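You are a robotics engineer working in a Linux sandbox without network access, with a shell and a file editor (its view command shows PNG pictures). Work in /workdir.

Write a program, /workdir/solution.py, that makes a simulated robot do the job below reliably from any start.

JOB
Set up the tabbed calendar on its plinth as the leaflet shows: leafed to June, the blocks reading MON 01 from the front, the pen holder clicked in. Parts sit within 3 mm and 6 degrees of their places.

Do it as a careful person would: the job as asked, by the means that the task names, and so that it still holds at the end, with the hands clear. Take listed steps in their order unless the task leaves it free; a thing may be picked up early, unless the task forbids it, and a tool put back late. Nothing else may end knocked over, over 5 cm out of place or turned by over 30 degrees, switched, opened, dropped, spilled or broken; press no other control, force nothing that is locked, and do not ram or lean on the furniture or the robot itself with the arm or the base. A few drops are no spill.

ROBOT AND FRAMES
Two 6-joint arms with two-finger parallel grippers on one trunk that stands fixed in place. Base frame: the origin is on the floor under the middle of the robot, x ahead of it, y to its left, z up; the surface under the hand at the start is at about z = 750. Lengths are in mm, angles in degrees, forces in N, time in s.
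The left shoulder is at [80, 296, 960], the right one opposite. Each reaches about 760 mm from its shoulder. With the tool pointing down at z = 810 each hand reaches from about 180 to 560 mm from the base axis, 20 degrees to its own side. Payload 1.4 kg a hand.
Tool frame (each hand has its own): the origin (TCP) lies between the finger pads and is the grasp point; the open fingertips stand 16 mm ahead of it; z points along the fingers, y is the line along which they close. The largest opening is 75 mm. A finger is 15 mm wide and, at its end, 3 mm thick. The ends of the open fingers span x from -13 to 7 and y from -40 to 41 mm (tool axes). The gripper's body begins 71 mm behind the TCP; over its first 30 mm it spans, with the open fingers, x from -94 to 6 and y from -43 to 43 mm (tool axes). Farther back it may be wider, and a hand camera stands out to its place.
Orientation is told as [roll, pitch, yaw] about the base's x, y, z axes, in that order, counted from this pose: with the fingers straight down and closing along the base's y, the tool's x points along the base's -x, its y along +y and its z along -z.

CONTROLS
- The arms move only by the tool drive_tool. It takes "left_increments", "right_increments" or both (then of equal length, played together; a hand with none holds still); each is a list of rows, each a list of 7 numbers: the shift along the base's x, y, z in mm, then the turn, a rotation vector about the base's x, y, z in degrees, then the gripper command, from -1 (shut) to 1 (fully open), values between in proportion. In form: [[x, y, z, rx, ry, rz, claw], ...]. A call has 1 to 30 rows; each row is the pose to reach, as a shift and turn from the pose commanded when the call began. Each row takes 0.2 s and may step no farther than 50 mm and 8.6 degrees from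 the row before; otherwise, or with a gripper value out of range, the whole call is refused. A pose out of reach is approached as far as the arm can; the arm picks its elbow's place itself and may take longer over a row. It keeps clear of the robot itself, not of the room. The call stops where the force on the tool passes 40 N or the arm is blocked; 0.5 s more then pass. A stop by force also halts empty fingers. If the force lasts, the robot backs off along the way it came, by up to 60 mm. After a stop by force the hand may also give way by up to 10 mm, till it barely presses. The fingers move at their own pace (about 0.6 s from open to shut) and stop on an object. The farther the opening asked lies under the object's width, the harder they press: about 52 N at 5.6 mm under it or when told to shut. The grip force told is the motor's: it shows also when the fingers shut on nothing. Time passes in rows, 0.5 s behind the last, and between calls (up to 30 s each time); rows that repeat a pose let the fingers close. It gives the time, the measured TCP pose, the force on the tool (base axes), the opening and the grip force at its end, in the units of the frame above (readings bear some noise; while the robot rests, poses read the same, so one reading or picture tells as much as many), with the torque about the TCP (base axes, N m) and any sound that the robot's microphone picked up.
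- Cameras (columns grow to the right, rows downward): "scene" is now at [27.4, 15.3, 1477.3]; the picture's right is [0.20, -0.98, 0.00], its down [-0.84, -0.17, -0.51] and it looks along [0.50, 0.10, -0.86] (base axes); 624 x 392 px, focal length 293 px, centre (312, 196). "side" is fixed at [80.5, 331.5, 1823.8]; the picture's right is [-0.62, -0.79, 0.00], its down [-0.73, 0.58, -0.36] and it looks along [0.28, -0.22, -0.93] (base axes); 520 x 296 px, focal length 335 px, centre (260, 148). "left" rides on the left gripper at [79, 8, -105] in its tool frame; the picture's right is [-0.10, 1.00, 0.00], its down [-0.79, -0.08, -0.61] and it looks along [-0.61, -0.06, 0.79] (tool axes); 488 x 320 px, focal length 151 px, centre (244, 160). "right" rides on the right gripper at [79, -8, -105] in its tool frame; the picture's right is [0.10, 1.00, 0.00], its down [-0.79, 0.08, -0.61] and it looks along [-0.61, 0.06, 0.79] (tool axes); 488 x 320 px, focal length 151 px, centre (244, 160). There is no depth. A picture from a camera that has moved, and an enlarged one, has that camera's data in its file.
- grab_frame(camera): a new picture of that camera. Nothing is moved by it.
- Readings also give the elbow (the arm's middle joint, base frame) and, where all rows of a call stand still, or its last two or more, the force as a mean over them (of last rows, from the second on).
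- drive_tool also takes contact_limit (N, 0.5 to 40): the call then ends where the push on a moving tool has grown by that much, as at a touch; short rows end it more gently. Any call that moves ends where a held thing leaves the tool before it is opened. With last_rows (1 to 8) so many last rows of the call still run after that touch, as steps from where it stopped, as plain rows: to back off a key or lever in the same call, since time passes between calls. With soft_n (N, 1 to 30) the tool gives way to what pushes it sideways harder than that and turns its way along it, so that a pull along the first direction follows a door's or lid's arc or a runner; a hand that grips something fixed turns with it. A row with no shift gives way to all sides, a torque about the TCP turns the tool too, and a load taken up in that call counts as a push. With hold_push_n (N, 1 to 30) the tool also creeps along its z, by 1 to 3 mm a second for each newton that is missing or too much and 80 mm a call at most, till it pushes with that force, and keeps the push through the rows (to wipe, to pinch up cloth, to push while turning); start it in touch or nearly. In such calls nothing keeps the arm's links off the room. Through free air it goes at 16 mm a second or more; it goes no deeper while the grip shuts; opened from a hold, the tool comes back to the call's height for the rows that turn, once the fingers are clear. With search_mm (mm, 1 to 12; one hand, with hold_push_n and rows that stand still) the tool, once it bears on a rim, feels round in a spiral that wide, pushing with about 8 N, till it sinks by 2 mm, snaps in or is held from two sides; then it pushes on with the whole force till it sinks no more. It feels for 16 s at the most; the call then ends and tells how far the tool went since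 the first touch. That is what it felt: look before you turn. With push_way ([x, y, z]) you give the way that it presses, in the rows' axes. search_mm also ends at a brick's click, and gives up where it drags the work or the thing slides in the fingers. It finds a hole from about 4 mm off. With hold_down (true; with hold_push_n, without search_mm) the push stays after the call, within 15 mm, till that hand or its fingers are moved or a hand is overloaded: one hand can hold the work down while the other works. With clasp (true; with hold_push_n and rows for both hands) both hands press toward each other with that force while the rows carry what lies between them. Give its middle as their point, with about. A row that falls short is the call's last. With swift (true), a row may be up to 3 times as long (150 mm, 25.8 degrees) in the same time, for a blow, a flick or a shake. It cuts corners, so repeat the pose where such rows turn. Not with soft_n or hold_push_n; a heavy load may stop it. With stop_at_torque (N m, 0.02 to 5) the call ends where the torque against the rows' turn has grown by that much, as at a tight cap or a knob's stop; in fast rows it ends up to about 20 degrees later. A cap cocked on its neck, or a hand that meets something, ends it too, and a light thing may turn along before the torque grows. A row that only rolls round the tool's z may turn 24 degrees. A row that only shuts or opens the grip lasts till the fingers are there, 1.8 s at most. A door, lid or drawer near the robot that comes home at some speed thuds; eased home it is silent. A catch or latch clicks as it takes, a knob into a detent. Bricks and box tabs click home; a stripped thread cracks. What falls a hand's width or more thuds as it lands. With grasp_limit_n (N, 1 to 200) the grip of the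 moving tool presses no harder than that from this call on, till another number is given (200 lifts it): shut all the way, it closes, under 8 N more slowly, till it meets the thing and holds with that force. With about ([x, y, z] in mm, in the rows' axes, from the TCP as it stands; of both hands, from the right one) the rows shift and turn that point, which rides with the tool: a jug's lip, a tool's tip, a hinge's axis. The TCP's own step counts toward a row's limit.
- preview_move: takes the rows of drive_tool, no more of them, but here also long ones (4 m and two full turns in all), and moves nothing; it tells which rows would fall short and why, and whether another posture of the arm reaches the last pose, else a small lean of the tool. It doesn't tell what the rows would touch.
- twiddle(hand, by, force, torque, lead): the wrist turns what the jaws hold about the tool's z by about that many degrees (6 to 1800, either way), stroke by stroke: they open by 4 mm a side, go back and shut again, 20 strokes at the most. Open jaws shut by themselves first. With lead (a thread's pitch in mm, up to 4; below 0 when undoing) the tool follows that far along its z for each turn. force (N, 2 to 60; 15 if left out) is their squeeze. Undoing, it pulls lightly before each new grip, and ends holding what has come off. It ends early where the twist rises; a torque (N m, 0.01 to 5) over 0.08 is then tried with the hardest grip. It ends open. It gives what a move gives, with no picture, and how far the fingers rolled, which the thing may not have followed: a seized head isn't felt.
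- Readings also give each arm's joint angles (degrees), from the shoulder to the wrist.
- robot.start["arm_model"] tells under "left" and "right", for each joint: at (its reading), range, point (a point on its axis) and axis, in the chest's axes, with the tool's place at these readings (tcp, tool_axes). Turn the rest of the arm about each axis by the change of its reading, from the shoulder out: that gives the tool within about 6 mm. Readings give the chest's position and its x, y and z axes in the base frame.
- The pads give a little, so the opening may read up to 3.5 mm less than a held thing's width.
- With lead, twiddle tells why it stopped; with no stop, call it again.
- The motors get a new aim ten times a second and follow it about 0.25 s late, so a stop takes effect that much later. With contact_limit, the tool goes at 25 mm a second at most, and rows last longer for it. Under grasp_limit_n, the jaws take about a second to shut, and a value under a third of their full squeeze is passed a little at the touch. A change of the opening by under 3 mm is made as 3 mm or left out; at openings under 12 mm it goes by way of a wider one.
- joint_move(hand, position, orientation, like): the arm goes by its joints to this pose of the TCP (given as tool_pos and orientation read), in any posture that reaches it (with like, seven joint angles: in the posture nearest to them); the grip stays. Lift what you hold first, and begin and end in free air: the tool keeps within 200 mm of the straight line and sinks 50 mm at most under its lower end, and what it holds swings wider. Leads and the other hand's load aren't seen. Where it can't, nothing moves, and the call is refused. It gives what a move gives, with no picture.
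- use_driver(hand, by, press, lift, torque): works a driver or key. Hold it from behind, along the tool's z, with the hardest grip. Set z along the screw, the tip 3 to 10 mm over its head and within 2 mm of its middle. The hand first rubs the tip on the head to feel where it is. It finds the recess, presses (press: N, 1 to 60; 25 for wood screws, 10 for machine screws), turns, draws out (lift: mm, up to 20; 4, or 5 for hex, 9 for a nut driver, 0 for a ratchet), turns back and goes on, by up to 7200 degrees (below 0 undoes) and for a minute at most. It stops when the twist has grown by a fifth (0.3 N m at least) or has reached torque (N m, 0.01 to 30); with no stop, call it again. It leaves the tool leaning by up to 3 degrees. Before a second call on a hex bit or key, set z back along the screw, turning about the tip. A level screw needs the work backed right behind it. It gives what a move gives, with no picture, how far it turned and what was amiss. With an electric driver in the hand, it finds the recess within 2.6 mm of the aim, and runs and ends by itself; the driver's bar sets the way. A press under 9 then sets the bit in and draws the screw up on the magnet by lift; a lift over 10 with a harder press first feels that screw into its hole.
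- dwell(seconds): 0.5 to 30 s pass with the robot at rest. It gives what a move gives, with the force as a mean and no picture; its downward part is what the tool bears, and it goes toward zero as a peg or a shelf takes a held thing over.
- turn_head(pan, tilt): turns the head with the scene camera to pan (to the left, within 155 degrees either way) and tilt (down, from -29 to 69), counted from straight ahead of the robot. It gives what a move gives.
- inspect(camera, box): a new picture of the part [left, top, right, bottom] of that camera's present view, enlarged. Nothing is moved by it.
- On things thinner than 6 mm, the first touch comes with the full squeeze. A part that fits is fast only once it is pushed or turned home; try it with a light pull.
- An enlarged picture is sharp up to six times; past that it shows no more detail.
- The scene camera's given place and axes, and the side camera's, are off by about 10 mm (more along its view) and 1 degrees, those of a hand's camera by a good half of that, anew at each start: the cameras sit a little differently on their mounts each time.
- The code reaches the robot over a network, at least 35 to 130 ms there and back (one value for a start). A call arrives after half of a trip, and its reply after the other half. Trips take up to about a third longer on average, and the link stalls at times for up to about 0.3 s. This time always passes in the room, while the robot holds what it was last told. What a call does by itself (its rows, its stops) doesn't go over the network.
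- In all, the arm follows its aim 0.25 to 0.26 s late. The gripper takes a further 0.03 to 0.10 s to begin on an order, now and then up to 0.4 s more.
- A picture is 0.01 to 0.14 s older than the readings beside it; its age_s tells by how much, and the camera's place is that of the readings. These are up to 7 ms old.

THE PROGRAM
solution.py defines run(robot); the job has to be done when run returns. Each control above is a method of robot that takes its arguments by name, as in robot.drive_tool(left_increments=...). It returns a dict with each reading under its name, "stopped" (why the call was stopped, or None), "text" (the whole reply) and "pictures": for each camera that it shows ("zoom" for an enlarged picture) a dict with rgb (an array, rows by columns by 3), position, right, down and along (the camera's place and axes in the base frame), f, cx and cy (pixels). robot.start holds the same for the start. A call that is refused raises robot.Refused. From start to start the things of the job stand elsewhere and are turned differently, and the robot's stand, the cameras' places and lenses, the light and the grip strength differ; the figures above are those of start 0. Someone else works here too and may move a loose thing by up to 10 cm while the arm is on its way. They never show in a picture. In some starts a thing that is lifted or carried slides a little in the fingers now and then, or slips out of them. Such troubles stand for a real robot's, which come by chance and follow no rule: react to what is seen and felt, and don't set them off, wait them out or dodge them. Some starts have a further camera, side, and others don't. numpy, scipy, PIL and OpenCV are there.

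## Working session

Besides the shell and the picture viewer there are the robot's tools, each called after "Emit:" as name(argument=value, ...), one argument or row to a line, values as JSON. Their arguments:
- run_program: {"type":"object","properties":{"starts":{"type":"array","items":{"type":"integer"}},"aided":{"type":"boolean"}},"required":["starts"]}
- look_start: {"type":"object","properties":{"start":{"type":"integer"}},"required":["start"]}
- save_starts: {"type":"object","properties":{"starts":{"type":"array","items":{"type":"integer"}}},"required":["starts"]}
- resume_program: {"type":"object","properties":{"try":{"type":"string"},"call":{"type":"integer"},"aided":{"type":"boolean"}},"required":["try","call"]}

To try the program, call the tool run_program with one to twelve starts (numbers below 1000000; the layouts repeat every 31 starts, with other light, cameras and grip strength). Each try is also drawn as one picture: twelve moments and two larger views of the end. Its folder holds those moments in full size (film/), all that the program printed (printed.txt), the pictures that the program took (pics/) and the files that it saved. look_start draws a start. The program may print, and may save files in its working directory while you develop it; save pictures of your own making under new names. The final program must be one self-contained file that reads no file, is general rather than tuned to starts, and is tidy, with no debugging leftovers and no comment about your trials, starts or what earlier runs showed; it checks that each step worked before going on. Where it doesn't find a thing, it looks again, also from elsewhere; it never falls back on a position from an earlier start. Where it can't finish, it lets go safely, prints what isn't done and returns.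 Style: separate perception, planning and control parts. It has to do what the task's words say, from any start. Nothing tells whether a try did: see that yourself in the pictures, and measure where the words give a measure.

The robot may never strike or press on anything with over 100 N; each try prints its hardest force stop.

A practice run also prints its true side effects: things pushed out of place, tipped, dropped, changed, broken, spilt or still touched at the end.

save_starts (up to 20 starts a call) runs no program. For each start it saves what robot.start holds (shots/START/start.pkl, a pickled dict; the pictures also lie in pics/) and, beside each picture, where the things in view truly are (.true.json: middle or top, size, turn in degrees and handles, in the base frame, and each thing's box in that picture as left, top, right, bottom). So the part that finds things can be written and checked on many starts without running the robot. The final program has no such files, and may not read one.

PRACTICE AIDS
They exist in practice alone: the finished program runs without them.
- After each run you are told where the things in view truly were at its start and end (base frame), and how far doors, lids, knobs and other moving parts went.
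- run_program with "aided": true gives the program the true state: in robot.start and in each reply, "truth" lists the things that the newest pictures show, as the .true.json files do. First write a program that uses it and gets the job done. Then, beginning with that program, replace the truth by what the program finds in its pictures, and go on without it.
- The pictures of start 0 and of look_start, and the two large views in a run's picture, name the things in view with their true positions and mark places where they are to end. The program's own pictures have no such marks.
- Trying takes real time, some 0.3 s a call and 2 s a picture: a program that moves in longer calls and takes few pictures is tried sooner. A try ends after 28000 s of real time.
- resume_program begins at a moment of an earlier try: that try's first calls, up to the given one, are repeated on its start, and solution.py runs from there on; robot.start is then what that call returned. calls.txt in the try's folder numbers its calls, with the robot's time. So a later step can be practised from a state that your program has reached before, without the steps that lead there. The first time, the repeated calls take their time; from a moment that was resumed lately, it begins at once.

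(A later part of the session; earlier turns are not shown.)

View /tmp/m.png

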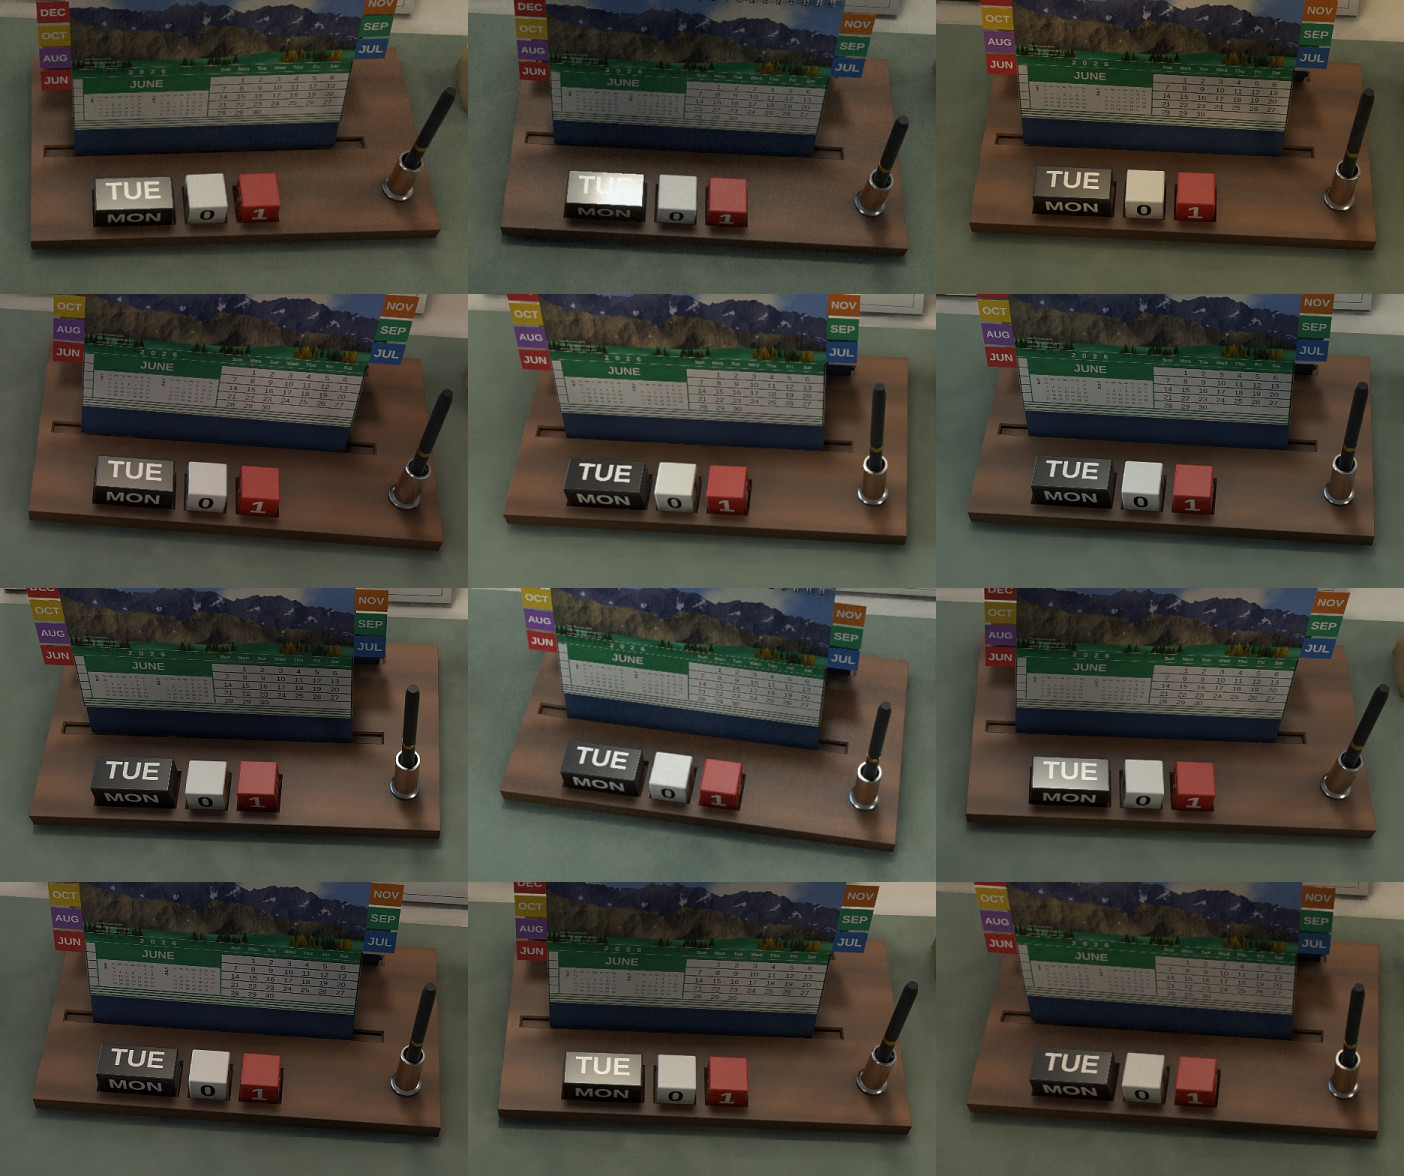

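View /workdir/runs/124_start3005/film.png

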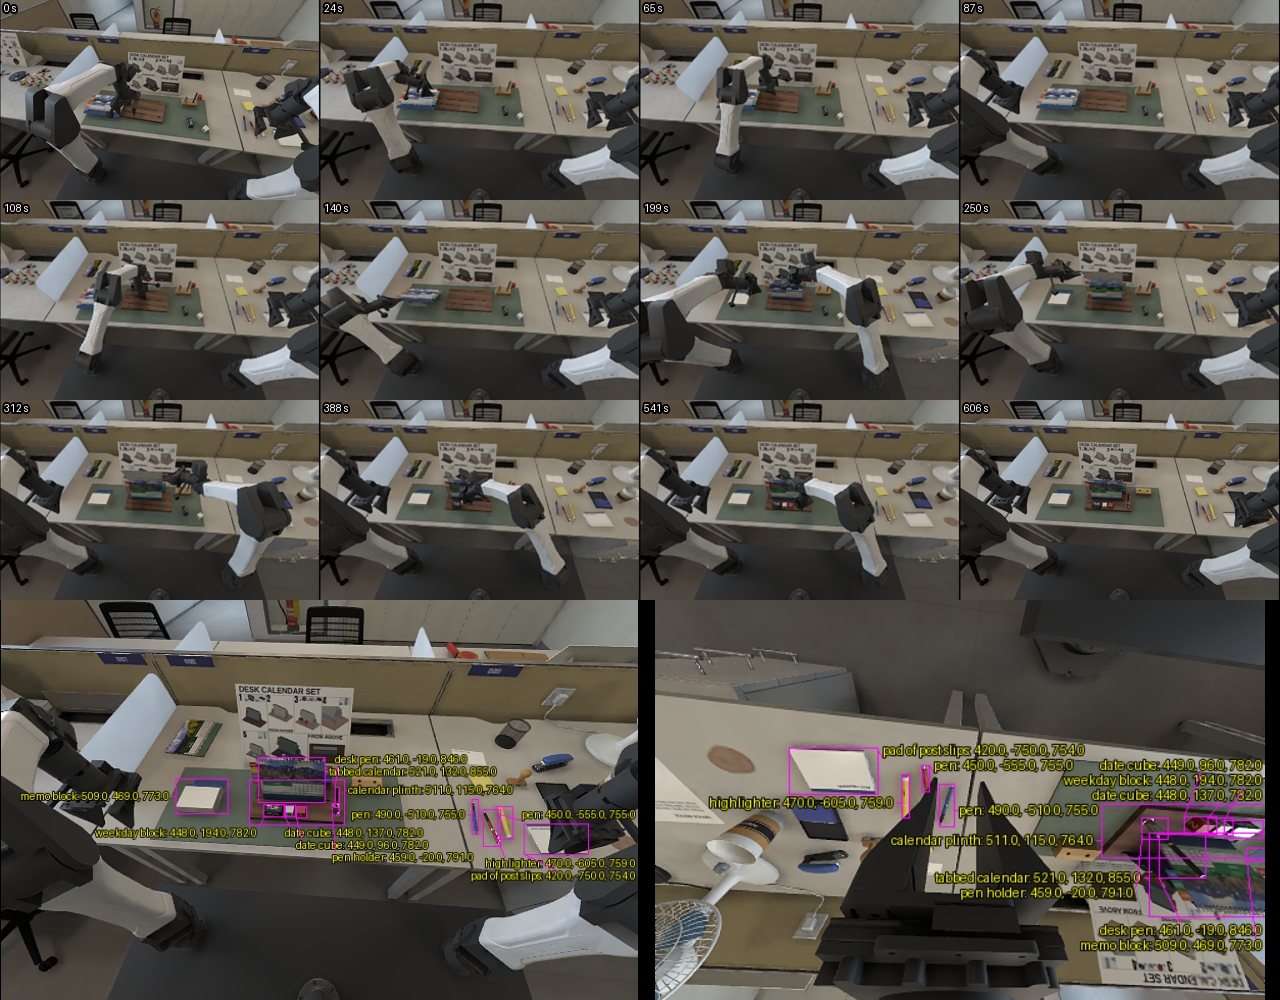

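```bash
cd /workdir && grep -n "def move_plinth" -A32 solution.py; ls runs/124_start3005; sed -n 48,125p runs/124_start3005/calls.txt | cut -c1-160; grep -il "thud" runs/124_*/*.txt; cmp solution.py backup/final_124.py && echo same
```

```text
2518:    def move_plinth(self):
2519-        plan = plan_plinth_move(self.layout, self.arms)
2520-        need(plan is not None, "there is no room to move the plinth")
2521-        arm, grip, way = plan
2522-        hand, plinth = arm.hand, self.layout["plinth"]
2523-        hand.open_to(FULL_OPENING)
2524-        homeward = unit((hand.chain.points[0] - place_of(plinth)) * [1, 1, 0])
2525-        above = [shifted(plinth @ grip, 60 * Z + back * homeward) for back in (0, 20, 40, 60)]
2526-        need(arm.go(arm.best(above, spare=15)), "the plinth is out of reach")
2527-        seen = arm.sight(EDGES["plinth"], plinth, 0.6, hidden=self.layout.corners("calendar"))
2528-        need(seen is not None, "the plinth is not where it was")
2529-        arm.close_in(shifted(seen @ grip, 2 * Z), shifted(seen @ grip, 12 * Z))
2530-        hand.lean(-10 * Z, rows=3)
2531-        for force in (10, 200):
2532-            hand.open_to(0, grasp_limit_n=force)
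2533-        need(arm.holds(RIB_WIDTH), "the fingers missed the plinth's grooves")
2534-        way = [frame @ grip for frame in way]
2535-        for goals, pace in ((way[:1], 0.3), (way[1:2], 0.3), (way[2:3], 0.3), (way[3:-2], 0.7), (way[-2:-1], 0.4)):
2536-            hand.glide(*goals, pace=pace)
2537-            need(arm.holds(RIB_WIDTH), "the plinth slipped from the fingers")
2538-            hand.settle(goals[-1], within=np.full(6, 2.5), tries=3)
2539-        hand.glide(way[-1], pace=0.1, learn=False)
2540-        hand.lean(-10 * Z, rows=3)
2541-        arm.let_go(FULL_OPENING, 70)
2542-        self.layout.note("plinth", way[-1] @ inverse(grip))
2543-
2544-    # ---- step 1: the calendar into the grooves ----
2545-
2546-    def measure_calendar(self):
2547-        """The standing calendar's pose in the plinth's frame."""
2548-        if not self.survey.inspect_calendar():
2549-            self.find("plinth")
2550-            need(self.survey.inspect_calendar(), "the calendar is not to be seen on its plinth")
calls.txt
film
film.png
pics
printed.txt
solution.py
48 60.2 s drive_tool
49 60.3 s inspect
50 60.5 s inspect
51 61.4 s drive_tool
52 64.7 s drive_tool
53 64.8 s inspect
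54 65.9 s drive_tool
55 66.7 s drive_tool
56 67.9 s drive_tool
57 69.6 s drive_tool
58 71.0 s drive_tool
59 71.8 s drive_tool
60 72.6 s drive_tool
61 73.5 s drive_tool
62 74.4 s drive_tool
63 75.4 s drive_tool
64 76.2 s drive_tool
65 77.2 s drive_tool
66 78.2 s drive_tool
67 79.8 s drive_tool
68 80.6 s drive_tool
69 81.4 s drive_tool
70 82.6 s drive_tool
71 86.1 s drive_tool
72 86.2 s inspect
73 86.6 s inspect
74 87.0 s inspect
75 88.5 s drive_tool
76 91.8 s drive_tool
77 91.9 s inspect
78 93.2 s drive_tool
79 94.2 s drive_tool
80 95.0 s drive_tool
81 96.0 s drive_tool
82 96.9 s drive_tool
83 97.7 s drive_tool
84 98.5 s drive_tool
85 99.7 s drive_tool
86 101.5 s drive_tool
87 102.3 s drive_tool
88 103.2 s drive_tool
89 104.0 s drive_tool
90 104.8 s drive_tool
91 105.6 s drive_tool
92 106.4 s drive_tool
93 107.2 s drive_tool
94 108.1 s drive_tool
95 108.9 s drive_tool
96 109.7 s drive_tool
97 110.6 s drive_tool
98 111.4 s drive_tool
99 112.3 s drive_tool
100 113.5 s drive_tool
101 114.3 s drive_tool
102 115.3 s drive_tool
103 116.1 s drive_tool
104 117.0 s drive_tool
105 117.8 s drive_tool
106 119.0 s drive_tool
107 122.7 s drive_tool
108 122.8 s inspect
109 123.2 s inspect
110 123.7 s inspect
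111 123.9 s inspect
112 124.1 s inspect
113 124.3 s inspect
114 126.2 s drive_tool
115 126.2 s inspect
116 128.0 s drive_tool
117 132.1 s drive_tool
118 132.2 s inspect
119 133.9 s drive_tool
120 134.7 s drive_tool
121 135.9 s drive_tool
122 136.9 s drive_tool
123 138.4 s drive_tool
124 139.5 s drive_tool
125 141.5 s drive_tool
same
```

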